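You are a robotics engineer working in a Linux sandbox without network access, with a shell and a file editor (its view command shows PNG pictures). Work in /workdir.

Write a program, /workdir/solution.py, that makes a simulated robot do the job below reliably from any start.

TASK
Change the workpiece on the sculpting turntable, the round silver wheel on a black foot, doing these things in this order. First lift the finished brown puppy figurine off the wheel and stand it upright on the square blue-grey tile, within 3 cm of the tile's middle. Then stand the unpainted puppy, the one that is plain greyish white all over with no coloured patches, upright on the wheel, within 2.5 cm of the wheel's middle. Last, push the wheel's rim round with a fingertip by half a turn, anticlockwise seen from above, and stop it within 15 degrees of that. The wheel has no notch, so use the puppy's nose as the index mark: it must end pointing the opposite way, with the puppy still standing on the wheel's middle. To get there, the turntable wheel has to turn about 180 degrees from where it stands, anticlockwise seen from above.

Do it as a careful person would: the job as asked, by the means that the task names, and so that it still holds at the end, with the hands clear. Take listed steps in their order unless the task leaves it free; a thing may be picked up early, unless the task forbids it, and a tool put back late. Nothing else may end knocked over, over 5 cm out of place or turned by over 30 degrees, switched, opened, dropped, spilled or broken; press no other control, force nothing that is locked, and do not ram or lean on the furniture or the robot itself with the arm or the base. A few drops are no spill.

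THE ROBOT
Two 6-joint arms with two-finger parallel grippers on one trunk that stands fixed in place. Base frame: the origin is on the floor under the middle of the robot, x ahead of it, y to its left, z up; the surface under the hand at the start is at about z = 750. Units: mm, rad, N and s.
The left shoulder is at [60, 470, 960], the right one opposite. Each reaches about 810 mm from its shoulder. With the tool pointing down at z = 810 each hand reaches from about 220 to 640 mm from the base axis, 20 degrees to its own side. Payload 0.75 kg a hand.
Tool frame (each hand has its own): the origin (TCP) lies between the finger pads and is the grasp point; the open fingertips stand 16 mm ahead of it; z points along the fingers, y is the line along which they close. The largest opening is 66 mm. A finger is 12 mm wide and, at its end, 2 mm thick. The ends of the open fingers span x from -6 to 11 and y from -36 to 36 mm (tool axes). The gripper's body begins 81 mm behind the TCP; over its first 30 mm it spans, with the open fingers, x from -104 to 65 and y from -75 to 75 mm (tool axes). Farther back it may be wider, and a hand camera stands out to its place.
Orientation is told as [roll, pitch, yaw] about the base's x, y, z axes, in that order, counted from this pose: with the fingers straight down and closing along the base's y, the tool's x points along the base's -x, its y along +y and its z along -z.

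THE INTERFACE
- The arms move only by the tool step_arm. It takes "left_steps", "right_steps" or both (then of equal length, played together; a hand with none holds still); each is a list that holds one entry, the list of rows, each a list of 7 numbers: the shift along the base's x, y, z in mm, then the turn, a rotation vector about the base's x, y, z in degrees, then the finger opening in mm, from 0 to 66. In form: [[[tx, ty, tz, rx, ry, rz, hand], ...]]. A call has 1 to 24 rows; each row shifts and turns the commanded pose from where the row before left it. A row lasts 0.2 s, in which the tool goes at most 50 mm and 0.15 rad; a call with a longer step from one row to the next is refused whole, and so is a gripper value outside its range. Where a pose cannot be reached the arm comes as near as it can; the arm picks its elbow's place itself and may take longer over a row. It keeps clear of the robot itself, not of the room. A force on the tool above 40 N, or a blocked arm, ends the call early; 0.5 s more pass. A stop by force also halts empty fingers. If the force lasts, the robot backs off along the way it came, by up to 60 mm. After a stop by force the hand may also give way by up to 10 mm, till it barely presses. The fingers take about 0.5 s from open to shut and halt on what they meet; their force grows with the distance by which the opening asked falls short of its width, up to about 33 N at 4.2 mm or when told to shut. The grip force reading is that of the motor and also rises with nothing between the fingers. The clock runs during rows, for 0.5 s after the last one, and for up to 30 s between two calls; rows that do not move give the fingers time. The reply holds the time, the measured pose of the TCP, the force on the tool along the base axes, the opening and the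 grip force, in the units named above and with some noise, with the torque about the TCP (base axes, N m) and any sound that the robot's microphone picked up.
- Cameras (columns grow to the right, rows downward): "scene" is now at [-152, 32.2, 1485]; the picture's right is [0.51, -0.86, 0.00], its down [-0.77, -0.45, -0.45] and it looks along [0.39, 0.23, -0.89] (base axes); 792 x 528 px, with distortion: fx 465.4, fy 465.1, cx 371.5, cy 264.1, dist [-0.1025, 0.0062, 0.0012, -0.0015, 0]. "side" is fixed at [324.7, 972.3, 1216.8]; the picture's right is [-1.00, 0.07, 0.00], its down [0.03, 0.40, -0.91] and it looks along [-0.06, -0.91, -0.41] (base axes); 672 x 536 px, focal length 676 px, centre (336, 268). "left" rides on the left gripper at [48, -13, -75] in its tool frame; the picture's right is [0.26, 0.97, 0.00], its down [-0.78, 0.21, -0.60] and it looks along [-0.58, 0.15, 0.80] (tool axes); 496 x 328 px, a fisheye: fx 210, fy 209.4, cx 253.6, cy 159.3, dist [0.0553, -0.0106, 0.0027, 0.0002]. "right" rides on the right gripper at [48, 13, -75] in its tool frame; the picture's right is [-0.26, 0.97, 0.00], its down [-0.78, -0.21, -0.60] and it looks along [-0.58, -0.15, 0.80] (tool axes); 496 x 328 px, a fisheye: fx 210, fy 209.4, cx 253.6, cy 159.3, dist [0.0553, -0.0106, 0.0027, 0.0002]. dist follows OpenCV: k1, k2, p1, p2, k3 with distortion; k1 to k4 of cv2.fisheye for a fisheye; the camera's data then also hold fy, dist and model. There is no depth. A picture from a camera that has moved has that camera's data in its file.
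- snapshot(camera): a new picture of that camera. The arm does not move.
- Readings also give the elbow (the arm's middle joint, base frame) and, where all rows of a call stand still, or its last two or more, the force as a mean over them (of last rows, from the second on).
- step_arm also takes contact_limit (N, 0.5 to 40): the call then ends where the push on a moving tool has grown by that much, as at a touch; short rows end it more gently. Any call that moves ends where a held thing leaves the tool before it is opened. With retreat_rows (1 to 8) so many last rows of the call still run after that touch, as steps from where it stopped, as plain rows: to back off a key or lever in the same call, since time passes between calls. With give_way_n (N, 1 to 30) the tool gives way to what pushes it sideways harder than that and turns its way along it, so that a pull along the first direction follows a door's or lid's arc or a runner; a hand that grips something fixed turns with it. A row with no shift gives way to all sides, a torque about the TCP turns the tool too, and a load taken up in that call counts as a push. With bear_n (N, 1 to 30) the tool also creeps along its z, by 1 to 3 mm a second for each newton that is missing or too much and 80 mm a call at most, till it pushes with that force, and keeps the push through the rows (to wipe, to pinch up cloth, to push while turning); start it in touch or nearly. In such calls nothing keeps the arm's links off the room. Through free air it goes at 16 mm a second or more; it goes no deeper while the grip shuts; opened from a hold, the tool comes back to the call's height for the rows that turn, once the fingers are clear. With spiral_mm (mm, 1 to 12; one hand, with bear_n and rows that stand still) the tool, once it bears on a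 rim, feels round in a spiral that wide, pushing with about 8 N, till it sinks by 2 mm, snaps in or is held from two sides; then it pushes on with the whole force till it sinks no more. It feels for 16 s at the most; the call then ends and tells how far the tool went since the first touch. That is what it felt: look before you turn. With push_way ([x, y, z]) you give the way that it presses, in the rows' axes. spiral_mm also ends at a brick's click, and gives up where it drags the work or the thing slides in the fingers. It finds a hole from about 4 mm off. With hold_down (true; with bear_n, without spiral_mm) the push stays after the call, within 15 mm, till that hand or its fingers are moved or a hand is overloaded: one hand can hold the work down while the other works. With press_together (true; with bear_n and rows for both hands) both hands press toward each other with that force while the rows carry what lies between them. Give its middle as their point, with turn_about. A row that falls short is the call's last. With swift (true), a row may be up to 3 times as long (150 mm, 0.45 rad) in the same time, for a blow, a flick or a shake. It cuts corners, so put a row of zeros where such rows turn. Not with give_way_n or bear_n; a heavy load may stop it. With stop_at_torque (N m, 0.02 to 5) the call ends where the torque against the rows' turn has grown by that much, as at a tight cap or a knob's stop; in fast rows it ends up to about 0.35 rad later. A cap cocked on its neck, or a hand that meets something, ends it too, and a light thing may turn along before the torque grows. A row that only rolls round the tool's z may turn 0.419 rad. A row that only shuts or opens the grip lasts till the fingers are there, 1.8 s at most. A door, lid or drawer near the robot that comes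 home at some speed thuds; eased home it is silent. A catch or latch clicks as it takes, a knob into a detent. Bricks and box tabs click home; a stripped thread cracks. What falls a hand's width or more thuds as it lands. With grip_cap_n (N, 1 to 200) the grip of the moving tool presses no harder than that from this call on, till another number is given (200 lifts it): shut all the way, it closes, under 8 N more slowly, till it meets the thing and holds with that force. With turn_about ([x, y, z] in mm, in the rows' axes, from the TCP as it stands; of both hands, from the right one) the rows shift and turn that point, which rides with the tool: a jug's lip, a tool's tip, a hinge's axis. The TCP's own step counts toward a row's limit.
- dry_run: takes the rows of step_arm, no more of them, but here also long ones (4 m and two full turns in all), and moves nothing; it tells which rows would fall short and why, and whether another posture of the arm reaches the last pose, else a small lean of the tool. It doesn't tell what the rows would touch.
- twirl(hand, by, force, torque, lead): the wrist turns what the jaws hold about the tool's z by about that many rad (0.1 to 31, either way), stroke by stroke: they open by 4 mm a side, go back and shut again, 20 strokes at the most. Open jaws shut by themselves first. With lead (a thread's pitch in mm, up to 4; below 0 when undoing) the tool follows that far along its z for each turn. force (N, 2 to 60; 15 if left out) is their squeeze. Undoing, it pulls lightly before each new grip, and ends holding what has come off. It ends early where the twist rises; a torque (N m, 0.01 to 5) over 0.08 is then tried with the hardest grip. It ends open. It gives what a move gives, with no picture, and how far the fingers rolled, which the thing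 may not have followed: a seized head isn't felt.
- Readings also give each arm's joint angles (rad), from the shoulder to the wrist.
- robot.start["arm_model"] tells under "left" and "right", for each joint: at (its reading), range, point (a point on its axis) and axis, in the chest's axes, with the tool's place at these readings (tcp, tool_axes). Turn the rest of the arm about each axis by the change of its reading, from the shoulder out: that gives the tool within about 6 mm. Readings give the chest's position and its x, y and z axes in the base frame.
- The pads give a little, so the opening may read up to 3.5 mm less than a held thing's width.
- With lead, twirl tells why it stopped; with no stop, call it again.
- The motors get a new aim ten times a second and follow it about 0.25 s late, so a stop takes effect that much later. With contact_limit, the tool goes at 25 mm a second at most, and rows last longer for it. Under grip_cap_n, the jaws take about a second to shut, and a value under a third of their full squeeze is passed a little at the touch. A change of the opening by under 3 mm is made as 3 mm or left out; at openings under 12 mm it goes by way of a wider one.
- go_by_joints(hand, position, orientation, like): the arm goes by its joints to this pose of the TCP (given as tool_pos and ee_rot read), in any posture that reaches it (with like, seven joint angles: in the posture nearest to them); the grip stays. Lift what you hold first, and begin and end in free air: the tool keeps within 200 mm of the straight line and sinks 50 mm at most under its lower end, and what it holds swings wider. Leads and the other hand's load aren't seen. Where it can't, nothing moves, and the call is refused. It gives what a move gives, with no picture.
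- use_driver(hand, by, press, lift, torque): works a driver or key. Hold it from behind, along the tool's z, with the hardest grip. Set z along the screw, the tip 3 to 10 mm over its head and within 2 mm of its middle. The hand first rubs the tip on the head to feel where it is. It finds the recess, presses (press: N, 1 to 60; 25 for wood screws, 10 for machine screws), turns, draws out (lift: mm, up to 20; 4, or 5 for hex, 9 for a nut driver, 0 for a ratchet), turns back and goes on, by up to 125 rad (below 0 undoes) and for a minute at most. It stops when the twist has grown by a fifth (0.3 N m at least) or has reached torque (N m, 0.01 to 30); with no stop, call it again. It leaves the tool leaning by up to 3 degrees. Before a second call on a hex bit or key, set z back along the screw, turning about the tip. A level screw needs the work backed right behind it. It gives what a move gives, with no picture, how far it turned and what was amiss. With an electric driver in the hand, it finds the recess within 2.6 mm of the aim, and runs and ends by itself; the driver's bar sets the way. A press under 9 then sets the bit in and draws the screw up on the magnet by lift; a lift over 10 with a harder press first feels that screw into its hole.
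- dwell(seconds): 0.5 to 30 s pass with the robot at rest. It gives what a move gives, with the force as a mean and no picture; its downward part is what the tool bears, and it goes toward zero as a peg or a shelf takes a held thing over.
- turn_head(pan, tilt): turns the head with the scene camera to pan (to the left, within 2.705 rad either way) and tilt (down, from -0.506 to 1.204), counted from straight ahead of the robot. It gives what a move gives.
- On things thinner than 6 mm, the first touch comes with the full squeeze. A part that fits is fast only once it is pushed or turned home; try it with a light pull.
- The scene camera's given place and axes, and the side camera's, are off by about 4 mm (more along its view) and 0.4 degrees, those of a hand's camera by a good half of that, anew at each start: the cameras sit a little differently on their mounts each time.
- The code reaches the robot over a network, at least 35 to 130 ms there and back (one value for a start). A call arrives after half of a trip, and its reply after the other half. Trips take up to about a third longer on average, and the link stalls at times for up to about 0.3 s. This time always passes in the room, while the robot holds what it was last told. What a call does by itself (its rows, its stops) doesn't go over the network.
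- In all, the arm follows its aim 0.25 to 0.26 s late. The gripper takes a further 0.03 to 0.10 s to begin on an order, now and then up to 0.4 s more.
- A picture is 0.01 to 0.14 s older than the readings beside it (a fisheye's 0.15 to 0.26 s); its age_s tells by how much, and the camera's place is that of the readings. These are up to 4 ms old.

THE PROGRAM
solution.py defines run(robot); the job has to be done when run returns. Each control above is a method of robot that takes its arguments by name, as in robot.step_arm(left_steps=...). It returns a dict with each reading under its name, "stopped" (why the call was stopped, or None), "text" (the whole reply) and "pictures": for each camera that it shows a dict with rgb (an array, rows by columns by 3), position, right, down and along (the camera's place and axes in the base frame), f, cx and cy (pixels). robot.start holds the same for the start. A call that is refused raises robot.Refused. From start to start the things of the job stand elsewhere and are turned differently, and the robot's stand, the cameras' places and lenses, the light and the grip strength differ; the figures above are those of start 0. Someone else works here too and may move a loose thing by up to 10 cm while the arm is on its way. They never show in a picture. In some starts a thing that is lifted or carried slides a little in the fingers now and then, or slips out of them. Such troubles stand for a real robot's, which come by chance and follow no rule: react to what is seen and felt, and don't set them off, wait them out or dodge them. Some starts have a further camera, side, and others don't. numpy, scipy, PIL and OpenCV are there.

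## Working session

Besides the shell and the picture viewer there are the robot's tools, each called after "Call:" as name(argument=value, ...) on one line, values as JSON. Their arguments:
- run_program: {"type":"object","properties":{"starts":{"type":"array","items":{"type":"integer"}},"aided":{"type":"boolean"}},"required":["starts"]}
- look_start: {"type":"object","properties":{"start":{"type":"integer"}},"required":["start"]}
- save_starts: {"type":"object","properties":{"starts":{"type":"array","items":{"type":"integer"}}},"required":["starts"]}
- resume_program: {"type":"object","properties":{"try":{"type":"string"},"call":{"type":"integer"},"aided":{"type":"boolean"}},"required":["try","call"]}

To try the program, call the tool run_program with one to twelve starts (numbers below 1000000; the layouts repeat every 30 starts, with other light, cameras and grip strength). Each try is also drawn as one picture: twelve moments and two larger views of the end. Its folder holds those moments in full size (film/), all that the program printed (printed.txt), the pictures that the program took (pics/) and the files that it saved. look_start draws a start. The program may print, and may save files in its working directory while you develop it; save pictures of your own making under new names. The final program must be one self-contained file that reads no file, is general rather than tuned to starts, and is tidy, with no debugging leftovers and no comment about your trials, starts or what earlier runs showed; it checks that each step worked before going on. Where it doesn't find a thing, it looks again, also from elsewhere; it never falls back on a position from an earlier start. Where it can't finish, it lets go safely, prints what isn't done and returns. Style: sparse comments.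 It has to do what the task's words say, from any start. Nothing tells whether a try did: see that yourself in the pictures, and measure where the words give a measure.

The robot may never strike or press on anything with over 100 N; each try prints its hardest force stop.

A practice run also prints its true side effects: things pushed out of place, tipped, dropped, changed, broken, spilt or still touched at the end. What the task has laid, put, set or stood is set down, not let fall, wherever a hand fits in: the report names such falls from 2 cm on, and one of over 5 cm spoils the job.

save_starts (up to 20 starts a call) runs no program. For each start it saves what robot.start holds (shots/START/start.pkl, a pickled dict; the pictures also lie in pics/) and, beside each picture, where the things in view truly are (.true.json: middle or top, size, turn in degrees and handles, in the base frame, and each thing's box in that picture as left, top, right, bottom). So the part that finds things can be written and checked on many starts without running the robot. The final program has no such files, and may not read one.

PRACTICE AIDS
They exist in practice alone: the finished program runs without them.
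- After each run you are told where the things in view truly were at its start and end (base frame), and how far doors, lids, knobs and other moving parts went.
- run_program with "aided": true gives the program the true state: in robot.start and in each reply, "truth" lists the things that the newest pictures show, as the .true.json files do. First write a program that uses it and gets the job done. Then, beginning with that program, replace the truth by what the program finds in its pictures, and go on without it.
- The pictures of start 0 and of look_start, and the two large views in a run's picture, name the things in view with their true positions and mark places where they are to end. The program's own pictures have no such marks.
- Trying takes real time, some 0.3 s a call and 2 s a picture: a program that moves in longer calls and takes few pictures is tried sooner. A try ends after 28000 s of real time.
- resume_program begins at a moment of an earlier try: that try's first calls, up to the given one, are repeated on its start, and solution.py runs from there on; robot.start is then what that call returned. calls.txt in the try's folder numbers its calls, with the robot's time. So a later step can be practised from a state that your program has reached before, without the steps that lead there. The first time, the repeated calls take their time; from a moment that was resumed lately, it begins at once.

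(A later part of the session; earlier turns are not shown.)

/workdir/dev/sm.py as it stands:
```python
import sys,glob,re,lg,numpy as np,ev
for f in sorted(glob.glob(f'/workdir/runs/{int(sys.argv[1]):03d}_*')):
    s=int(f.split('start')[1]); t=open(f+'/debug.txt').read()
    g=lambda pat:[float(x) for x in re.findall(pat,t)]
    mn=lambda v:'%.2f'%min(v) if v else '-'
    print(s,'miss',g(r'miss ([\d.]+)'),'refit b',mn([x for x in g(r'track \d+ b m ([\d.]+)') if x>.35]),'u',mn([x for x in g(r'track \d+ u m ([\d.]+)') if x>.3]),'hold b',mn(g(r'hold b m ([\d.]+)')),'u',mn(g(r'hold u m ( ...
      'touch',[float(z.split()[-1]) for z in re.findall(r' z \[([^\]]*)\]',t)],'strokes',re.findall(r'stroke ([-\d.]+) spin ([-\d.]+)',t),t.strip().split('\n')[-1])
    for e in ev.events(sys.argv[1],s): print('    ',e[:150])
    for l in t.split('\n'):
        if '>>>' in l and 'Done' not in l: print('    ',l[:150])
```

Call:
run_program(starts=[68,70,71,72,73,74,75,76,77,79,90,91], aided=true)

```text
start 68: the program ran to its end; ended at 292 s after 186 calls; force stops 0; side effects: none; picture: runs/023_start68/film.png
truly, at the start (base frame, mm): brown puppy figurine middle [368.0, -50.0, 817.0], turned 90.0 degrees; grey work tile middle [309.0, 126.0, 753.0], turned -91.0 degrees; unpainted puppy figurine middle [337.0, -280.0, 776.0], turned -72.0 degrees; sculpting turntable top [370.0, -50.0, 791.0], turned 90.0 degrees; turntable wheel middle [370.0, -50.0, 786.0], turned to 0.0 degrees (shut 0.0, open 360.0); sculpting turntable middle [370.0, -50.0, 765.0], turned 90.0 degrees; steel tool cup middle [470.0, 305.0, 795.0], turned 90.0 degrees; black saucepan middle [705.0, 79.0, 817.0], turned -36.0 degrees; crumpled tissue middle [582.0, 276.0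, 760.0]; clay berry pot middle [563.0, -128.0, 775.0], turned 170.0 degrees; white tile middle [638.0, 122.0, 755.0], turned 93.0 degrees; clay pebble pot middle [569.0, -184.0, 775.0], turned 130.0 degrees; checked drying tray middle [560.0, -140.0, 754.0], turned 90.0 degrees; clay flower pot middle [575.0, -240.0, 775.0], turned 90.0 degrees; white clay disc middle [598.0, 333.0, 754.0]
truly, at the end (base frame, mm): brown puppy figurine middle [307.0, 123.0, 782.0], turned -180.0 degrees; grey work tile middle [309.0, 126.0, 753.0], turned -91.0 degrees; unpainted puppy figurine middle [370.0, -50.0, 817.0], turned 48.0 degrees; sculpting turntable top [370.0, -50.0, 791.0], turned -89.0 degrees; turntable wheel middle [370.0, -50.0, 786.0], turned to 180.8 degrees (shut 0.0, open 360.0); steel tool cup middle [470.0, 305.0, 795.0], turned 90.0 degrees; patterned mug middle [470.0, 564.0, 797.0], turned 150.0 degrees; peach clay ball middle [562.0, 411.0, 765.0]; small wire coil middle [564.0, 408.0, 755.0], turned 90.0 degrees; yellow clay punch middle [572.0, 478.0, 763.0], turned 90.0 degrees; red clay punch middle [577.0, 466.0, 763.0], turned 90.0 degrees; small clear box middle [575.0, 472.0, 759.0], turned 125.0 degrees; white clay disc middle [598.0, 333.0, 754.0]; clay flower pot middle [575.0, -240.0, 775.0], turned 90.0 degrees; crumpled tissue middle [582.0, 276.0, 760.0]; long-nose pliers handle middle [624.0, 494.0, 755.0], turned to -0.0 degrees (shut 0.0, open 14.0)
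truly, parts that move: turntable wheel turns from 0 (shut) to 360 (open) degrees: 0 at the start, -0.7 to 180.8 on the way, 180.8 at the end; long-nose pliers handle turns from 0 (shut) to 14 (open) degrees: -0 at the start, -0 to -0 on the way, -0 at the end
[186] Done.

start 70: the program ran to its end; ended at 299 s after 187 calls; force stops 0; side effects: none; picture: runs/023_start70/film.png
truly, at the start (base frame, mm): brown puppy figurine middle [368.0, 50.0, 817.0], turned 90.0 degrees; grey work tile middle [324.0, 372.0, 753.0], turned 174.0 degrees; unpainted puppy figurine middle [301.0, -136.0, 776.0], turned -82.0 degrees; sculpting turntable top [370.0, 50.0, 791.0], turned 90.0 degrees; turntable wheel middle [370.0, 50.0, 786.0], turned to 0.0 degrees (shut 0.0, open 360.0); sculpting turntable middle [370.0, 50.0, 765.0], turned 90.0 degrees; steel tool cup middle [470.0, 405.0, 795.0], turned 90.0 degrees; clay pebble pot middle [569.0, -84.0, 775.0], turned 130.0 degrees; clay berry pot middle [563.0, -28.0, 775.0], turned 170.0 degrees; clay flower pot middle [575.0, -140.0, 775.0], turned 90.0 degrees; checked drying tray middle [560.0, -40.0, 754.0], turned 90.0 degrees; crumpled tissue middle [582.0, 376.0, 760.0]; black saucepan middle [705.0, 179.0, 817.0], turned -36.0 degrees; white tile middle [638.0, 222.0, 755.0], turned 93.0 degrees; white clay disc middle [598.0, 433.0, 754.0]; peach clay ball middle [562.0, 510.0, 765.0]
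truly, at the end (base frame, mm): brown puppy figurine middle [324.0, 374.0, 782.0], turned 179.0 degrees; grey work tile middle [324.0, 372.0, 753.0], turned 174.0 degrees; unpainted puppy figurine middle [371.0, 51.0, 817.0], turned 63.0 degrees; sculpting turntable top [370.0, 50.0, 791.0], turned -90.0 degrees; turntable wheel middle [370.0, 50.0, 786.0], turned to 179.6 degrees (shut 0.0, open 360.0); steel tool cup middle [470.0, 405.0, 795.0], turned 90.0 degrees; peach clay ball middle [562.0, 510.0, 765.0]; crumpled tissue middle [582.0, 376.0, 760.0]; small wire coil middle [564.0, 508.0, 755.0], turned 90.0 degrees; patterned mug middle [470.0, 663.0, 797.0], turned 150.0 degrees; white clay disc middle [598.0, 433.0, 754.0]; short pink modelling tool middle [644.0, 512.0, 754.0], turned 96.0 degrees; yellow paint dish middle [645.0, -310.0, 756.0], turned 90.0 degrees; long-nose pliers handle middle [624.0, 593.0, 755.0], turned to -0.0 degrees (shut 0.0, open 14.0); white tile middle [638.0, 222.0, 755.0], turned 93.0 degrees; long-nose pliers middle [608.0, 630.0, 755.0], turned 2.0 degrees
truly, parts that move: turntable wheel turns from 0 (shut) to 360 (open) degrees: 0 at the start, -2 to 179.6 on the way, 179.6 at the end; long-nose pliers handle turns from 0 (shut) to 14 (open) degrees: -0 at the start, -0 to -0 on the way, -0 at the end
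[26] Looking again: the brown puppy is not where it was
[187] Done.

start 71: the program ran to its end; ended at 309 s after 204 calls; force stops 0; side effects: none; picture: runs/023_start71/film.png
truly, at the start (base frame, mm): brown puppy figurine middle [368.0, 50.0, 817.0], turned 90.0 degrees; grey work tile middle [301.0, 342.0, 753.0], turned 43.0 degrees; unpainted puppy figurine middle [389.0, -74.0, 776.0], turned 68.0 degrees; sculpting turntable top [370.0, 50.0, 791.0], turned 90.0 degrees; turntable wheel middle [370.0, 50.0, 786.0], turned to 0.0 degrees (shut 0.0, open 360.0); sculpting turntable middle [370.0, 50.0, 765.0], turned 90.0 degrees; clay pebble pot middle [569.0, -84.0, 775.0], turned 130.0 degrees; clay berry pot middle [563.0, -28.0, 775.0], turned 170.0 degrees; clay flower pot middle [575.0, -140.0, 775.0], turned 90.0 degrees; checked drying tray middle [560.0, -40.0, 754.0], turned 90.0 degrees; steel tool cup middle [470.0, 405.0, 795.0], turned 90.0 degrees; black saucepan middle [705.0, 179.0, 817.0], turned -36.0 degrees; crumpled tissue middle [582.0, 376.0, 760.0]; white tile middle [638.0, 222.0, 755.0], turned 93.0 degrees; pink paint dish middle [645.0, -235.0, 756.0], turned 90.0 degrees; white clay disc middle [598.0, 433.0, 754.0]
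truly, at the end (base frame, mm): brown puppy figurine middle [299.0, 342.0, 782.0], turned 163.0 degrees; grey work tile middle [301.0, 342.0, 753.0], turned 43.0 degrees; unpainted puppy figurine middle [370.0, 51.0, 817.0], turned -124.0 degrees; sculpting turntable top [370.0, 49.0, 791.0], turned -90.0 degrees; turntable wheel middle [370.0, 49.0, 786.0], turned to 180.1 degrees (shut 0.0, open 360.0); steel tool cup middle [470.0, 405.0, 795.0], turned 90.0 degrees; peach clay ball middle [562.0, 511.0, 765.0]; small wire coil middle [564.0, 508.0, 755.0], turned 90.0 degrees; crumpled tissue middle [582.0, 376.0, 760.0]; patterned mug middle [470.0, 664.0, 797.0], turned 150.0 degrees; white clay disc middle [598.0, 433.0, 754.0]; short pink modelling tool middle [644.0, 512.0, 754.0], turned 96.0 degrees; long-nose pliers handle middle [624.0, 594.0, 755.0], turned to -0.0 degrees (shut 0.0, open 14.0); yellow paint dish middle [645.0, -310.0, 756.0], turned 90.0 degrees; long-nose pliers middle [608.0, 630.0, 755.0], turned 2.0 degrees; white tile middle [638.0, 222.0, 755.0], turned 93.0 degrees
truly, parts that move: turntable wheel turns from 0 (shut) to 360 (open) degrees: 0 at the start, 0 to 180.1 on the way, 180.1 at the end; long-nose pliers handle turns from 0 (shut) to 14 (open) degrees: -0 at the start, -0 to -0 on the way, -0 at the end
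[204] Done.

start 72: the program ran to its end; ended at 287 s after 185 calls; force stops 0; side effects: none; picture: runs/023_start72/film.png
truly, at the start (base frame, mm): brown puppy figurine middle [368.0, 0.0, 817.0], turned 90.0 degrees; grey work tile middle [307.0, 301.0, 753.0], turned -109.0 degrees; unpainted puppy figurine middle [359.0, -256.0, 776.0], turned -124.0 degrees; sculpting turntable top [370.0, 0.0, 791.0], turned 90.0 degrees; turntable wheel middle [370.0, 0.0, 786.0], turned to 0.0 degrees (shut 0.0, open 360.0); sculpting turntable middle [370.0, 0.0, 765.0], turned 90.0 degrees; clay berry pot middle [563.0, -78.0, 775.0], turned 170.0 degrees; clay pebble pot middle [569.0, -134.0, 775.0], turned 130.0 degrees; steel tool cup middle [470.0, 355.0, 795.0], turned 90.0 degrees; checked drying tray middle [560.0, -90.0, 754.0], turned 90.0 degrees; clay flower pot middle [575.0, -190.0, 775.0], turned 90.0 degrees; black saucepan middle [705.0, 129.0, 817.0], turned -36.0 degrees; white tile middle [638.0, 172.0, 755.0], turned 93.0 degrees; crumpled tissue middle [582.0, 326.0, 760.0]
truly, at the end (base frame, mm): brown puppy figurine middle [307.0, 307.0, 782.0], turned -179.0 degrees; grey work tile middle [307.0, 301.0, 753.0], turned -109.0 degrees; unpainted puppy figurine middle [371.0, 0.0, 817.0], turned 47.0 degrees; sculpting turntable top [370.0, 0.0, 791.0], turned -101.0 degrees; turntable wheel middle [370.0, 0.0, 786.0], turned to 168.7 degrees (shut 0.0, open 360.0); steel tool cup middle [470.0, 355.0, 795.0], turned 90.0 degrees; patterned mug middle [470.0, 613.0, 797.0], turned 150.0 degrees; peach clay ball middle [562.0, 460.0, 765.0]; small wire coil middle [564.0, 458.0, 755.0], turned 90.0 degrees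; yellow clay punch middle [573.0, 528.0, 763.0], turned 90.0 degrees; red clay punch middle [578.0, 516.0, 763.0], turned 90.0 degrees; small clear box middle [575.0, 522.0, 759.0], turned 125.0 degrees; crumpled tissue middle [582.0, 326.0, 760.0]; white clay disc middle [598.0, 383.0, 754.0]; short pink modelling tool middle [644.0, 462.0, 754.0], turned 96.0 degrees; long-nose pliers handle middle [624.0, 543.0, 755.0], turned to -0.0 degrees (shut 0.0, open 14.0)
truly, parts that move: turntable wheel turns from 0 (shut) to 360 (open) degrees: 0 at the start, -12.6 to 168.7 on the way, 168.7 at the end; long-nose pliers handle turns from 0 (shut) to 14 (open) degrees: -0 at the start, -0 to -0 on the way, -0 at the end
[185] Done.

start 73: the program ran to its end; ended at 276 s after 171 calls; force stops 0; side effects: none; picture: runs/023_start73/film.png
truly, at the start (base frame, mm): brown puppy figurine middle [368.0, -100.0, 817.0], turned 90.0 degrees; grey work tile middle [256.0, 58.0, 753.0], turned 101.0 degrees; unpainted puppy figurine middle [413.0, -302.0, 776.0], turned 8.0 degrees; sculpting turntable top [370.0, -100.0, 791.0], turned 90.0 degrees; turntable wheel middle [370.0, -100.0, 786.0], turned to 0.0 degrees (shut 0.0, open 360.0); clay flower pot middle [575.0, -290.0, 775.0], turned 90.0 degrees; clay pebble pot middle [569.0, -234.0, 775.0], turned 130.0 degrees; sculpting turntable middle [370.0, -100.0, 765.0], turned 90.0 degrees; clay berry pot middle [563.0, -178.0, 775.0], turned 170.0 degrees; checked drying tray middle [560.0, -190.0, 754.0], turned 90.0 degrees; steel tool cup middle [470.0, 255.0, 795.0], turned 90.0 degrees; pink paint dish middle [645.0, -385.0, 756.0], turned 90.0 degrees; yellow paint dish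 middle [645.0, -460.0, 756.0], turned 90.0 degrees
truly, at the end (base frame, mm): brown puppy figurine middle [260.0, 54.0, 782.0], turned 121.0 degrees; grey work tile middle [256.0, 58.0, 753.0], turned 100.0 degrees; unpainted puppy figurine middle [371.0, -99.0, 817.0], turned -131.0 degrees; sculpting turntable top [370.0, -100.0, 791.0], turned -87.0 degrees; turntable wheel middle [370.0, -100.0, 786.0], turned to 183.1 degrees (shut 0.0, open 360.0); patterned mug middle [470.0, 513.0, 797.0], turned 150.0 degrees; steel tool cup middle [470.0, 255.0, 795.0], turned 90.0 degrees; peach clay ball middle [562.0, 360.0, 765.0]; yellow clay punch middle [573.0, 428.0, 763.0], turned 90.0 degrees; red clay punch middle [578.0, 416.0, 763.0], turned 90.0 degrees; small clear box middle [575.0, 422.0, 759.0], turned 125.0 degrees; small wire coil middle [564.0, 358.0, 755.0], turned 90.0 degrees; clay flower pot middle [575.0, -290.0, 775.0], turned 90.0 degrees; clear clay press plate middle [468.0, 675.0, 767.0], turned 98.0 degrees; sealed white clay pack middle [582.0, 569.0, 757.0]; clay pebble pot middle [569.0, -234.0, 775.0], turned 130.0 degrees
truly, parts that move: turntable wheel turns from 0 (shut) to 360 (open) degrees: 0 at the start, -0.1 to 183.1 on the way, 183.1 at the end; long-nose pliers handle turns from 0 (shut) to 14 (open) degrees: -0 at the start, -0 to -0 on the way, -0 at the end
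[171] Done.

start 74: the program ran to its end; ended at 302 s after 185 calls; force stops 0; side effects: none; picture: runs/023_start74/film.png
truly, at the start (base frame, mm): brown puppy figurine middle [368.0, 50.0, 817.0], turned 90.0 degrees; grey work tile middle [268.0, 280.0, 753.0], turned -74.0 degrees; unpainted puppy figurine middle [393.0, -214.0, 776.0], turned -65.0 degrees; sculpting turntable top [370.0, 50.0, 791.0], turned 90.0 degrees; turntable wheel middle [370.0, 50.0, 786.0], turned to 0.0 degrees (shut 0.0, open 360.0); sculpting turntable middle [370.0, 50.0, 765.0], turned 90.0 degrees; clay pebble pot middle [569.0, -84.0, 775.0], turned 130.0 degrees; clay flower pot middle [575.0, -140.0, 775.0], turned 90.0 degrees; clay berry pot middle [563.0, -28.0, 775.0], turned 170.0 degrees; checked drying tray middle [560.0, -40.0, 754.0], turned 90.0 degrees; steel tool cup middle [470.0, 405.0, 795.0], turned 90.0 degrees; black saucepan middle [705.0, 179.0, 817.0], turned -36.0 degrees; white tile middle [638.0, 222.0, 755.0], turned 93.0 degrees; pink paint dish middle [645.0, -235.0, 756.0], turned 90.0 degrees
truly, at the end (base frame, mm): brown puppy figurine middle [269.0, 281.0, 782.0], turned 151.0 degrees; grey work tile middle [268.0, 280.0, 753.0], turned -74.0 degrees; unpainted puppy figurine middle [371.0, 51.0, 817.0], turned 65.0 degrees; sculpting turntable top [370.0, 49.0, 791.0], turned -87.0 degrees; turntable wheel middle [370.0, 49.0, 786.0], turned to 183.0 degrees (shut 0.0, open 360.0); steel tool cup middle [470.0, 405.0, 795.0], turned 90.0 degrees; peach clay ball middle [562.0, 510.0, 765.0]; small wire coil middle [564.0, 508.0, 755.0], turned 90.0 degrees; patterned mug middle [470.0, 663.0, 797.0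], turned 150.0 degrees; crumpled tissue middle [582.0, 376.0, 760.0]; white clay disc middle [598.0, 433.0, 754.0]; short pink modelling tool middle [644.0, 512.0, 754.0], turned 96.0 degrees; long-nose pliers handle middle [624.0, 593.0, 755.0], turned to -0.0 degrees (shut 0.0, open 14.0); yellow paint dish middle [645.0, -310.0, 756.0], turned 90.0 degrees; long-nose pliers middle [608.0, 630.0, 755.0], turned 2.0 degrees; white tile middle [638.0, 222.0, 755.0], turned 93.0 degrees
truly, parts that move: turntable wheel turns from 0 (shut) to 360 (open) degrees: 0 at the start, -0.2 to 183 on the way, 183 at the end; long-nose pliers handle turns from 0 (shut) to 14 (open) degrees: -0 at the start, -0 to -0 on the way, -0 at the end
[25] Looking again: the brown puppy is not where it was
[185] Done.

start 75: the program ran to its end; ended at 281 s after 176 calls; force stops 0; side effects: none; picture: runs/023_start75/film.png
truly, at the start (base frame, mm): brown puppy figurine middle [368.0, 50.0, 817.0], turned 90.0 degrees; grey work tile middle [427.0, 200.0, 753.0], turned 95.0 degrees; unpainted puppy figurine middle [368.0, -227.0, 776.0], turned -166.0 degrees; sculpting turntable top [370.0, 50.0, 791.0], turned 90.0 degrees; turntable wheel middle [370.0, 50.0, 786.0], turned to 0.0 degrees (shut 0.0, open 360.0); sculpting turntable middle [370.0, 50.0, 765.0], turned 90.0 degrees; steel tool cup middle [470.0, 405.0, 795.0], turned 90.0 degrees; black saucepan middle [705.0, 179.0, 817.0], turned -36.0 degrees; white tile middle [638.0, 222.0, 755.0], turned 93.0 degrees; crumpled tissue middle [582.0, 376.0, 760.0]; clay berry pot middle [563.0, -28.0, 775.0], turned 170.0 degrees; clay pebble pot middle [569.0, -84.0, 775.0], turned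 130.0 degrees; clay flower pot middle [575.0, -140.0, 775.0], turned 90.0 degrees; checked drying tray middle [560.0, -40.0, 754.0], turned 90.0 degrees; white clay disc middle [598.0, 433.0, 754.0]; peach clay ball middle [562.0, 510.0, 765.0]
truly, at the end (base frame, mm): brown puppy figurine middle [428.0, 199.0, 782.0], turned 134.0 degrees; grey work tile middle [427.0, 200.0, 753.0], turned 94.0 degrees; unpainted puppy figurine middle [369.0, 47.0, 817.0], turned 58.0 degrees; sculpting turntable top [370.0, 49.0, 791.0], turned -92.0 degrees; turntable wheel middle [370.0, 49.0, 786.0], turned to 177.8 degrees (shut 0.0, open 360.0); steel tool cup middle [470.0, 405.0, 795.0], turned 90.0 degrees; peach clay ball middle [562.0, 510.0, 765.0]; crumpled tissue middle [582.0, 376.0, 760.0]; small wire coil middle [564.0, 508.0, 755.0], turned 90.0 degrees; patterned mug middle [470.0, 663.0, 797.0], turned 150.0 degrees; white clay disc middle [598.0, 433.0, 754.0]; short pink modelling tool middle [644.0, 512.0, 754.0], turned 96.0 degrees; yellow paint dish middle [645.0, -310.0, 756.0], turned 90.0 degrees; long-nose pliers handle middle [624.0, 593.0, 755.0], turned to -0.0 degrees (shut 0.0, open 14.0); white tile middle [638.0, 222.0, 755.0], turned 93.0 degrees; sculpting turntable middle [370.0, 49.0, 765.0], turned 90.0 degrees
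truly, parts that move: turntable wheel turns from 0 (shut) to 360 (open) degrees: 0 at the start, -0.4 to 177.8 on the way, 177.8 at the end; long-nose pliers handle turns from 0 (shut) to 14 (open) degrees: -0 at the start, -0 to -0 on the way, -0 at the end
[176] Done.

start 76: the program ran to its end; ended at 302 s after 189 calls; force stops 0; side effects: none; picture: runs/023_start76/film.png
truly, at the start (base frame, mm): brown puppy figurine middle [368.0, 50.0, 817.0], turned 90.0 degrees; grey work tile middle [436.0, 223.0, 753.0], turned 118.0 degrees; unpainted puppy figurine middle [316.0, -155.0, 776.0], turned -144.0 degrees; sculpting turntable top [370.0, 50.0, 791.0], turned 90.0 degrees; turntable wheel middle [370.0, 50.0, 786.0], turned to 0.0 degrees (shut 0.0, open 360.0); sculpting turntable middle [370.0, 50.0, 765.0], turned 90.0 degrees; steel tool cup middle [470.0, 405.0, 795.0], turned 90.0 degrees; black saucepan middle [705.0, 179.0, 817.0], turned -36.0 degrees; white tile middle [638.0, 222.0, 755.0], turned 93.0 degrees; clay berry pot middle [563.0, -28.0, 775.0], turned 170.0 degrees; crumpled tissue middle [582.0, 376.0, 760.0]; checked drying tray middle [560.0, -40.0, 754.0], turned 90.0 degrees; clay pebble pot middle [569.0, -84.0, 775.0], turned 130.0 degrees; white clay disc middle [598.0, 433.0, 754.0]; clay flower pot middle [575.0, -140.0, 775.0], turned 90.0 degrees; peach clay ball middle [562.0, 510.0, 765.0]
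truly, at the end (base frame, mm): brown puppy figurine middle [436.0, 225.0, 782.0], turned 151.0 degrees; grey work tile middle [436.0, 223.0, 753.0], turned 118.0 degrees; unpainted puppy figurine middle [370.0, 51.0, 817.0], turned 57.0 degrees; sculpting turntable top [370.0, 50.0, 791.0], turned -91.0 degrees; turntable wheel middle [370.0, 50.0, 786.0], turned to 178.6 degrees (shut 0.0, open 360.0); steel tool cup middle [470.0, 405.0, 795.0], turned 90.0 degrees; peach clay ball middle [562.0, 510.0, 765.0]; small wire coil middle [564.0, 508.0, 755.0], turned 90.0 degrees; patterned mug middle [470.0, 663.0, 797.0], turned 150.0 degrees; crumpled tissue middle [582.0, 376.0, 760.0]; white clay disc middle [598.0, 433.0, 754.0]; short pink modelling tool middle [644.0, 512.0, 754.0], turned 96.0 degrees; yellow paint dish middle [645.0, -310.0, 756.0], turned 90.0 degrees; long-nose pliers handle middle [624.0, 593.0, 755.0], turned to -0.0 degrees (shut 0.0, open 14.0); white tile middle [638.0, 222.0, 755.0], turned 93.0 degrees; sculpting turntable middle [370.0, 50.0, 765.0], turned 90.0 degrees
truly, parts that move: turntable wheel turns from 0 (shut) to 360 (open) degrees: 0 at the start, 0 to 178.6 on the way, 178.6 at the end; long-nose pliers handle turns from 0 (shut) to 14 (open) degrees: -0 at the start, -0 to -0 on the way, -0 at the end
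[189] Done.

start 77: the program ran to its end; ended at 293 s after 191 calls; force stops 0; side effects: none; picture: runs/023_start77/film.png
truly, at the start (base frame, mm): brown puppy figurine middle [368.0, 0.0, 817.0], turned 90.0 degrees; grey work tile middle [426.0, 169.0, 753.0], turned 105.0 degrees; unpainted puppy figurine middle [398.0, -232.0, 776.0], turned -119.0 degrees; sculpting turntable top [370.0, 0.0, 791.0], turned 90.0 degrees; turntable wheel middle [370.0, 0.0, 786.0], turned to 0.0 degrees (shut 0.0, open 360.0); clay flower pot middle [575.0, -190.0, 775.0], turned 90.0 degrees; clay pebble pot middle [569.0, -134.0, 775.0], turned 130.0 degrees; sculpting turntable middle [370.0, 0.0, 765.0], turned 90.0 degrees; clay berry pot middle [563.0, -78.0, 775.0], turned 170.0 degrees; checked drying tray middle [560.0, -90.0, 754.0], turned 90.0 degrees; steel tool cup middle [470.0, 355.0, 795.0], turned 90.0 degrees; pink paint dish middle [645.0, -285.0, 756.0], turned 90.0 degrees; yellow paint dish middle [645.0, -360.0, 756.0], turned 90.0 degrees; black saucepan middle [705.0, 129.0, 817.0], turned -36.0 degrees; crumpled tissue middle [582.0, 326.0, 760.0]; white tile middle [638.0, 172.0, 755.0], turned 93.0 degrees
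truly, at the end (base frame, mm): brown puppy figurine middle [427.0, 164.0, 782.0], turned 150.0 degrees; grey work tile middle [426.0, 169.0, 753.0], turned 105.0 degrees; unpainted puppy figurine middle [371.0, 0.0, 817.0], turned 48.0 degrees; sculpting turntable top [370.0, 0.0, 791.0], turned -90.0 degrees; turntable wheel middle [370.0, 0.0, 786.0], turned to 179.6 degrees (shut 0.0, open 360.0); steel tool cup middle [470.0, 355.0, 795.0], turned 90.0 degrees; patterned mug middle [470.0, 613.0, 797.0], turned 150.0 degrees; peach clay ball middle [562.0, 460.0, 765.0]; small wire coil middle [564.0, 458.0, 755.0], turned 90.0 degrees; red clay punch middle [578.0, 516.0, 763.0], turned 90.0 degrees; small clear box middle [575.0, 522.0, 759.0], turned 125.0 degrees; crumpled tissue middle [582.0, 326.0, 760.0]; white clay disc middle [598.0, 383.0, 754.0]; yellow paint dish middle [645.0, -360.0, 756.0], turned 90.0 degrees; clay flower pot middle [575.0, -190.0, 775.0], turned 90.0 degrees; short pink modelling tool middle [644.0, 462.0, 754.0], turned 96.0 degrees
truly, parts that move: turntable wheel turns from 0 (shut) to 360 (open) degrees: 0 at the start, -2.1 to 179.6 on the way, 179.6 at the end; long-nose pliers handle turns from 0 (shut) to 14 (open) degrees: -0 at the start, -0 to -0 on the way, -0 at the end
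[191] Done.

start 79: the program ran to its end; ended at 295 s after 191 calls; force stops 0; side effects: none; picture: runs/023_start79/film.png
truly, at the start (base frame, mm): brown puppy figurine middle [368.0, -50.0, 817.0], turned 90.0 degrees; grey work tile middle [357.0, 108.0, 753.0], turned 90.0 degrees; unpainted puppy figurine middle [378.0, -262.0, 776.0], turned 31.0 degrees; sculpting turntable top [370.0, -50.0, 791.0], turned 90.0 degrees; turntable wheel middle [370.0, -50.0, 786.0], turned to 0.0 degrees (shut 0.0, open 360.0); steel tool cup middle [470.0, 305.0, 795.0], turned 90.0 degrees; sculpting turntable middle [370.0, -50.0, 765.0], turned 90.0 degrees; clay flower pot middle [575.0, -240.0, 775.0], turned 90.0 degrees; clay pebble pot middle [569.0, -184.0, 775.0], turned 130.0 degrees; crumpled tissue middle [582.0, 276.0, 760.0]; clay berry pot middle [563.0, -128.0, 775.0], turned 170.0 degrees; black saucepan middle [705.0, 79.0, 817.0], turned -36.0 degrees; white tile middle [638.0, 122.0, 755.0], turned 93.0 degrees; checked drying tray middle [560.0, -140.0, 754.0], turned 90.0 degrees; white clay disc middle [598.0, 333.0, 754.0]; pink paint dish middle [645.0, -335.0, 756.0], turned 90.0 degrees
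truly, at the end (base frame, mm): brown puppy figurine middle [357.0, 106.0, 782.0], turned 164.0 degrees; grey work tile middle [357.0, 108.0, 753.0], turned 90.0 degrees; unpainted puppy figurine middle [370.0, -50.0, 817.0], turned -135.0 degrees; sculpting turntable top [370.0, -50.0, 791.0], turned -91.0 degrees; turntable wheel middle [370.0, -50.0, 786.0], turned to 179.1 degrees (shut 0.0, open 360.0); steel tool cup middle [470.0, 305.0, 795.0], turned 90.0 degrees; patterned mug middle [470.0, 563.0, 797.0], turned 150.0 degrees; peach clay ball middle [562.0, 410.0, 765.0]; small wire coil middle [564.0, 408.0, 755.0], turned 90.0 degrees; yellow clay punch middle [573.0, 478.0, 763.0], turned 90.0 degrees; red clay punch middle [578.0, 466.0, 763.0], turned 90.0 degrees; small clear box middle [575.0, 472.0, 759.0], turned 125.0 degrees; white clay disc middle [598.0, 333.0, 754.0]; clay flower pot middle [575.0, -240.0, 775.0], turned 90.0 degrees; crumpled tissue middle [582.0, 276.0, 760.0]; long-nose pliers handle middle [624.0, 493.0, 755.0], turned to -0.0 degrees (shut 0.0, open 14.0)
truly, parts that move: turntable wheel turns from 0 (shut) to 360 (open) degrees: 0 at the start, -4 to 179.1 on the way, 179.1 at the end; long-nose pliers handle turns from 0 (shut) to 14 (open) degrees: -0 at the start, -0 to -0 on the way, -0 at the end
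[191] Done.

start 90: the program ran to its end; ended at 309 s after 204 calls; force stops 0; side effects: none; picture: runs/023_start90/film.png
truly, at the start (base frame, mm): brown puppy figurine middle [368.0, 50.0, 817.0], turned 90.0 degrees; grey work tile middle [293.0, 374.0, 753.0], turned 52.0 degrees; unpainted puppy figurine middle [276.0, -108.0, 776.0], turned -67.0 degrees; sculpting turntable top [370.0, 50.0, 791.0], turned 90.0 degrees; turntable wheel middle [370.0, 50.0, 786.0], turned to 0.0 degrees (shut 0.0, open 360.0); sculpting turntable middle [370.0, 50.0, 765.0], turned 90.0 degrees; clay berry pot middle [563.0, -28.0, 775.0], turned 170.0 degrees; clay pebble pot middle [569.0, -84.0, 775.0], turned 130.0 degrees; checked drying tray middle [560.0, -40.0, 754.0], turned 90.0 degrees; clay flower pot middle [575.0, -140.0, 775.0], turned 90.0 degrees; steel tool cup middle [470.0, 405.0, 795.0], turned 90.0 degrees; black saucepan middle [705.0, 179.0, 817.0], turned -36.0 degrees; crumpled tissue middle [582.0, 376.0, 760.0]; white tile middle [638.0, 222.0, 755.0], turned 93.0 degrees; pink paint dish middle [645.0, -235.0, 756.0], turned 90.0 degrees
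truly, at the end (base frame, mm): brown puppy figurine middle [290.0, 372.0, 782.0], turned 164.0 degrees; grey work tile middle [293.0, 374.0, 753.0], turned 52.0 degrees; unpainted puppy figurine middle [370.0, 51.0, 817.0], turned 59.0 degrees; sculpting turntable top [370.0, 50.0, 791.0], turned -92.0 degrees; turntable wheel middle [370.0, 50.0, 786.0], turned to 177.5 degrees (shut 0.0, open 360.0); steel tool cup middle [470.0, 405.0, 795.0], turned 90.0 degrees; peach clay ball middle [562.0, 510.0, 765.0]; crumpled tissue middle [582.0, 376.0, 760.0]; small wire coil middle [564.0, 508.0, 755.0], turned 90.0 degrees; patterned mug middle [470.0, 663.0, 797.0], turned 150.0 degrees; white clay disc middle [598.0, 433.0, 754.0]; short pink modelling tool middle [644.0, 512.0, 754.0], turned 96.0 degrees; yellow paint dish middle [645.0, -310.0, 756.0], turned 90.0 degrees; long-nose pliers handle middle [624.0, 593.0, 755.0], turned to -0.0 degrees (shut 0.0, open 14.0); clay flower pot middle [575.0, -140.0, 775.0], turned 90.0 degrees; pink paint dish middle [645.0, -235.0, 756.0], turned 90.0 degrees
truly, parts that move: turntable wheel turns from 0 (shut) to 360 (open) degrees: 0 at the start, -0.3 to 177.5 on the way, 177.5 at the end; long-nose pliers handle turns from 0 (shut) to 14 (open) degrees: -0 at the start, -0 to -0 on the way, -0 at the end
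[204] Done.

start 91: the program ran to its end; ended at 377 s after 242 calls; force stops 0; side effects: none; picture: runs/023_start91/film.png
truly, at the start (base frame, mm): brown puppy figurine middle [418.0, -50.0, 817.0], turned 90.0 degrees; grey work tile middle [381.0, 121.0, 753.0], turned -93.0 degrees; unpainted puppy figurine middle [298.0, -178.0, 776.0], turned 160.0 degrees; sculpting turntable top [420.0, -50.0, 791.0], turned 90.0 degrees; turntable wheel middle [420.0, -50.0, 786.0], turned to 0.0 degrees (shut 0.0, open 360.0); sculpting turntable middle [420.0, -50.0, 765.0], turned 90.0 degrees; steel tool cup middle [520.0, 305.0, 795.0], turned 90.0 degrees; crumpled tissue middle [632.0, 276.0, 760.0]; black saucepan middle [755.0, 79.0, 817.0], turned -36.0 degrees; white tile middle [688.0, 122.0, 755.0], turned 93.0 degrees; clay berry pot middle [613.0, -128.0, 775.0], turned 170.0 degrees
truly, at the end (base frame, mm): brown puppy figurine middle [378.0, 118.0, 782.0], turned 179.0 degrees; grey work tile middle [381.0, 121.0, 753.0], turned -93.0 degrees; unpainted puppy figurine middle [421.0, -49.0, 817.0], turned 46.0 degrees; sculpting turntable top [420.0, -50.0, 791.0], turned -89.0 degrees; turntable wheel middle [420.0, -50.0, 786.0], turned to 181.6 degrees (shut 0.0, open 360.0); steel tool cup middle [520.0, 305.0, 795.0], turned 90.0 degrees; patterned mug middle [520.0, 563.0, 797.0], turned 150.0 degrees; peach clay ball middle [612.0, 410.0, 765.0]; small wire coil middle [614.0, 408.0, 755.0], turned 90.0 degrees; yellow clay punch middle [623.0, 478.0, 763.0], turned 90.0 degrees; red clay punch middle [628.0, 466.0, 763.0], turned 90.0 degrees; small clear box middle [625.0, 472.0, 759.0], turned 125.0 degrees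; white clay disc middle [648.0, 333.0, 754.0]; clay flower pot middle [625.0, -240.0, 775.0], turned 90.0 degrees; crumpled tissue middle [632.0, 276.0, 760.0]; long-nose pliers handle middle [674.0, 493.0, 755.0], turned to -0.0 degrees (shut 0.0, open 14.0)
truly, parts that move: turntable wheel turns from 0 (shut) to 360 (open) degrees: 0 at the start, -1.1 to 181.6 on the way, 181.6 at the end; long-nose pliers handle turns from 0 (shut) to 14 (open) degrees: -0 at the start, -0 to -0 on the way, -0 at the end
[242] Done.
```

```bash
cd /workdir/dev; python sm.py 23 | cut -c1-200; grep -v "^      " ../runs/023_start72/debug.txt | sed -n '3,30p' | cut -c1-200; cat tr.py
```

```text
68 miss [0.5, 0.9] refit b 0.85 u 0.60 hold b 0.83 u 0.63 touch [-0.2, 0.0, 2.5, 2.5, 2.5] strokes [('59.8', '58.8'), ('60.8', '119.5'), ('61.2', '180.8')] [186] cpu 21
70 miss [0.8, 1.2] refit b 0.89 u 0.63 hold b 0.93 u 0.56 touch [-2.8, -1.1, 1.9, 2.0, 2.3] strokes [('61.0', '57.3'), ('62.2', '117.5'), ('63.6', '179.6')] [187] cpu 28
     [8-9] brown puppy figurine [368.  50. 817.] 90.0 -> [341.  35. 817.] 90.0 tilt 0 hand 112 t=24.7
     [26] >>> Looking again: the brown puppy is not where it was
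71 miss [0.9, 0.7] refit b 0.86 u 0.57 hold b 0.85 u 0.49 touch [-1.3, -1.7, 2.1, 2.3, 2.9] strokes [('60.4', '62.0'), ('58.9', '116.3'), ('66.6', '180.1')] [204] cpu 25
72 miss [1.0, 1.0] refit b 0.89 u 0.60 hold b 0.88 u 0.72 touch [-0.8, 0.1, 3.4, 2.8, 2.8] strokes [('60.2', '49.0'), ('60.3', '107.3'), ('61.5', '168.7')] [185] cpu 22
73 miss [0.9] refit b 0.80 u 0.59 hold b 0.86 u 0.47 touch [0.7, -1.4, 2.1, 2.1, 2.1] strokes [('60.6', '64.4'), ('59.1', '123.7'), ('59.2', '183.1')] [171] cpu 22
74 miss [1.0, 1.4] refit b 0.86 u 0.63 hold b 0.91 u 0.29 touch [-2.0, -0.1, 2.9, 2.6, 2.7] strokes [('61.3', '59.4'), ('63.3', '122.5'), ('60.7', '183.0')] [185] cpu 27
     [6-7] brown puppy figurine [368.  50. 817.] 90.0 -> [397.  45. 817.] 90.0 tilt 0 hand 102 t=22.2
     [25] >>> Looking again: the brown puppy is not where it was
75 miss [2.1, 1.0] refit b 0.88 u 0.68 hold b 0.85 u 0.58 touch [-0.3, 2.8, 2.7, 2.4, 2.8] strokes [('59.9', '61.3'), ('60.6', '121.7'), ('59.4', '177.8')] [176] cpu 23
76 miss [0.8, 1.1] refit b 0.88 u 0.62 hold b 0.83 u 0.56 touch [-0.4, -0.8, 2.0, 1.9, 2.1] strokes [('59.9', '59.4'), ('61.2', '120.4'), ('60.2', '178.6')] [189] cpu 22
     [7-8] brown puppy figurine [368.  50. 817.] 90.0 -> [349.  26. 817.] 89.0 tilt 0 hand 107 t=22.8
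77 miss [0.9, 1.2] refit b 0.86 u 0.61 hold b 0.81 u 0.66 touch [1.6, 0.5, 3.0, 2.8, 2.8] strokes [('59.5', '57.4'), ('60.9', '119.8'), ('58.9', '179.6')] [191] cpu 21
79 miss [1.1, 0.7] refit b 0.84 u 0.58 hold b 0.79 u 0.61 touch [-0.6, 0.1, 1.8, 2.0, 1.7] strokes [('61.0', '58.9'), ('61.4', '119.9'), ('62.0', '179.1')] [191] cpu 22
90 miss [1.1, 1.5] refit b 0.86 u 0.61 hold b 0.90 u 0.52 touch [-2.6, 0.5, 1.1, 1.2, 1.1] strokes [('60.4', '60.1'), ('61.2', '119.4'), ('61.2', '177.5')] [204] cpu 23
91 miss [0.7, 0.9] refit b 0.88 u 0.50 hold b 0.75 u 0.50 touch [0.3, -0.5, -2.1, 1.8, 1.8, 2.6] strokes [('59.9', '60.6'), ('60.6', '119.1'), ('62.8', '181.6')] [242] cpu 30
     [125-126] unpainted puppy figurine [420. -50. 817.] -133.0 -> [419. -20. 817.] -134.0 tilt 0 hand 84 t=203.8
[24] cal left 7 [-0.9 -0.7  0.4  3.1 -0.3 -1.2] [ 48.  -13.3 -74.4] miss 1.0 wheel err [ 0.9 -2.9  0. ] tile err [ 1. -1.  0.] spin 0.0 turned 0.0
[28] track 25 b m 0.92 true [368.0, 0.0, 817.0] tilt 0 err [ 0.5 -3.1 -0.4] dh -0.4 mytilt 0.0
[28] plan left [368.   -6.2 827.4] yaw -90 lean 10 54
[31] track 8 b m 0.89 true [368.0, 0.0, 817.0] tilt 0 err [ 0.5 -3.1 -0.4] dh -0.4 mytilt 0.0
[34] track 8 b m 0.89 true [368.0, 0.0, 817.0] tilt 0 err [ 0.7 -3.7 -0.4] dh -0.1 mytilt 0.0
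[35] picked head [ 2.1  1.  -2.6] open 24.5 true [367.0, 0.0, 817.0] tilt 3 err [ 1.7 -3.7 -0.4] dh 3.9 mytilt 0.0 spin -1.7
[38] hold b m 0.94 open 24.5 chg [-0.7 -0.4 -0.8  4.3  0.   3.5] head [ 1.4  1.2 -3.5] true [369.0, -5.0, 861.0] tilt 3 err [ 1.1 -4.2 -0.6] dh -0.6 mytilt 3.1
[42] hold b m 0.91 open 24.5 chg [ 0.6 -0.  -0.9 -0.6 -0.7  0.1] head [ 2.1  1.1 -4.4] true [309.0, 301.0, 855.0] tilt 1 err [-0.4 -0.5 -0.9] dh -0.0 mytilt 1.3
[42] goal True wheel err [ 0.9 -2.9  0. ] tile err [-1.  1.  0.] spin -3.8 turned 0.0
[42] over [308.8 300.9 788.9] yaw 4 lean 10
[44] hold b m 0.88 open 24.5 chg [ 0.  -0.   0.1  0.6  0.6  0. ] head [ 2.   1.1 -4.3] true [308.0, 302.0, 804.0] tilt 1 err [-0.4 -1.4 -0.4] dh -0.7 mytilt 0.3
[54] touch [-0.1 -3. ] z [12.4 10.9  8.8  6.8  4.5  1.8  0.4 -0.7 -0.7 -0.8] Fz [ 5.4  7.2  9.1 13.7 16.6] spin -3.8
[59] set true [307.0, 307.0, 782.0] tilt 0 err [-1.  -5.  -0.4] dh -1.0 mytilt 0.0 spin -3.8
[63] survey m 0.82..0.82(20) cpu 11 wheel err [0.5 3.  0. ] tile err [ 1. -1.  0.] spin -3.8 turned 0.0 
[63] plan right [ 364.4 -253.5  786.4] yaw 57 lean 10 54
[84] cal right 7 [-0.4 -0.5  0.2  2.   0.   1.3] [ 48.5  10.4 -73.1] miss 1.0 wheel err [-0.8  3.1  0. ] tile err [ 1. -1.  0.] spin -3.8 turned 0.0
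[88] track 25 u m 0.72 true [359.0, -256.0, 776.0] tilt 0 err [-0.7  1.7 -0.4] dh 1.1 mytilt 0.0
[88] plan right [ 360.3 -252.   786.2] yaw 57 lean 5 54
[91] track 8 u m 0.61 true [359.0, -256.0, 776.0] tilt 0 err [-0.8  2.2 -0.4] dh 1.7 mytilt 0.0
[95] track 8 u m 0.66 true [359.0, -256.0, 776.0] tilt 0 err [-0.7  2.2 -0.4] dh -0.3 mytilt 0.0
[97] picked head [ 3.3 -0.7 -1.6] open 24.8 true [358.0, -255.0, 776.0] tilt 0 err [ 0.3  1.2 -0.4] dh -0.3 mytilt 0.0 spin -3.8
[100] hold u m 0.72 open 24.8 chg [-0.9  0.3 -0.5  1.8  1.1  1.7] head [ 2.2 -0.2 -2.2] true [365.0, -250.0, 856.0] tilt 3 err [-1.4  2.  -0. ] dh -2.6 mytilt 2.8
[103] hold u m 0.78 open 24.8 chg [-0.2  0.1  0.8  0.4  0.  -0.2] head [ 2.  -0.  -1.4] true [370.0, 0.0, 850.0] tilt 2 err [-1.2  2.  -0.8] dh -1.9 mytilt 0.5
[103] goal True wheel err [-0.8  2.8 -0.1] tile err [ 1. -1.  0.] spin -3.8 turned 0.0
[103] over [371.    4.1 826.6] yaw 47 lean 6
[105] hold u m 0.78 open 24.8 chg [ 0.   0.   0.  -0.5  0.2 -0.4] head [ 2.  -0.1 -1.4] true [371.0, 3.0, 840.0] tilt 2 err [-1.6  2.1 -0.3] dh -1.5 mytilt 0.4
[114] touch [0.6 1.7] z [14.2 11.7  8.8  7.9  2.5  2.3  2.1  0.1  0.1] Fz [-0.2  2.1  5.   5.9  3.6] spin -6.1
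[119] set true [369.0, -1.0, 817.0] tilt 0 err [ 0.2  3.8 -0.5] dh -2.0 mytilt 0.0 spin -11.4
import sys,lg,numpy as np
np.set_printoptions(precision=1,suppress=True,linewidth=220)
st,L=lg.load(sys.argv[1],sys.argv[2]); side=sys.argv[5]
for i in range(int(sys.argv[3]),int(sys.argv[4])):
    n,_,k,r=L[i]
    T={t['name']:t for t in r.get('truth',[]) if 'centre' in t}
    sp=[t['now'] for t in r.get('truth',[]) if 'now' in t]
    if side+'_tool_pos' not in r: print(i+1,n,T.get(sys.argv[6]+' puppy figurine',{}).get('centre')); continue
    rows=k.get(side+'_steps'); s=np.sum(rows[0],0)[:6] if rows else None
    u=T.get(sys.argv[6]+' puppy figurine',{})
    print(i+1,n[:5],s,rows[0][-1][6] if rows else '',r[side+'_tool_pos'],np.degrees(r[side+'_ee_rot']),r[side+'_opening'],'F',r[side+'_contact_force'],'|',u.get('centre'),u.get('yaw'),u.get('tilt'),sp, T.get('turntable wheel',{}).get('centre'))
```

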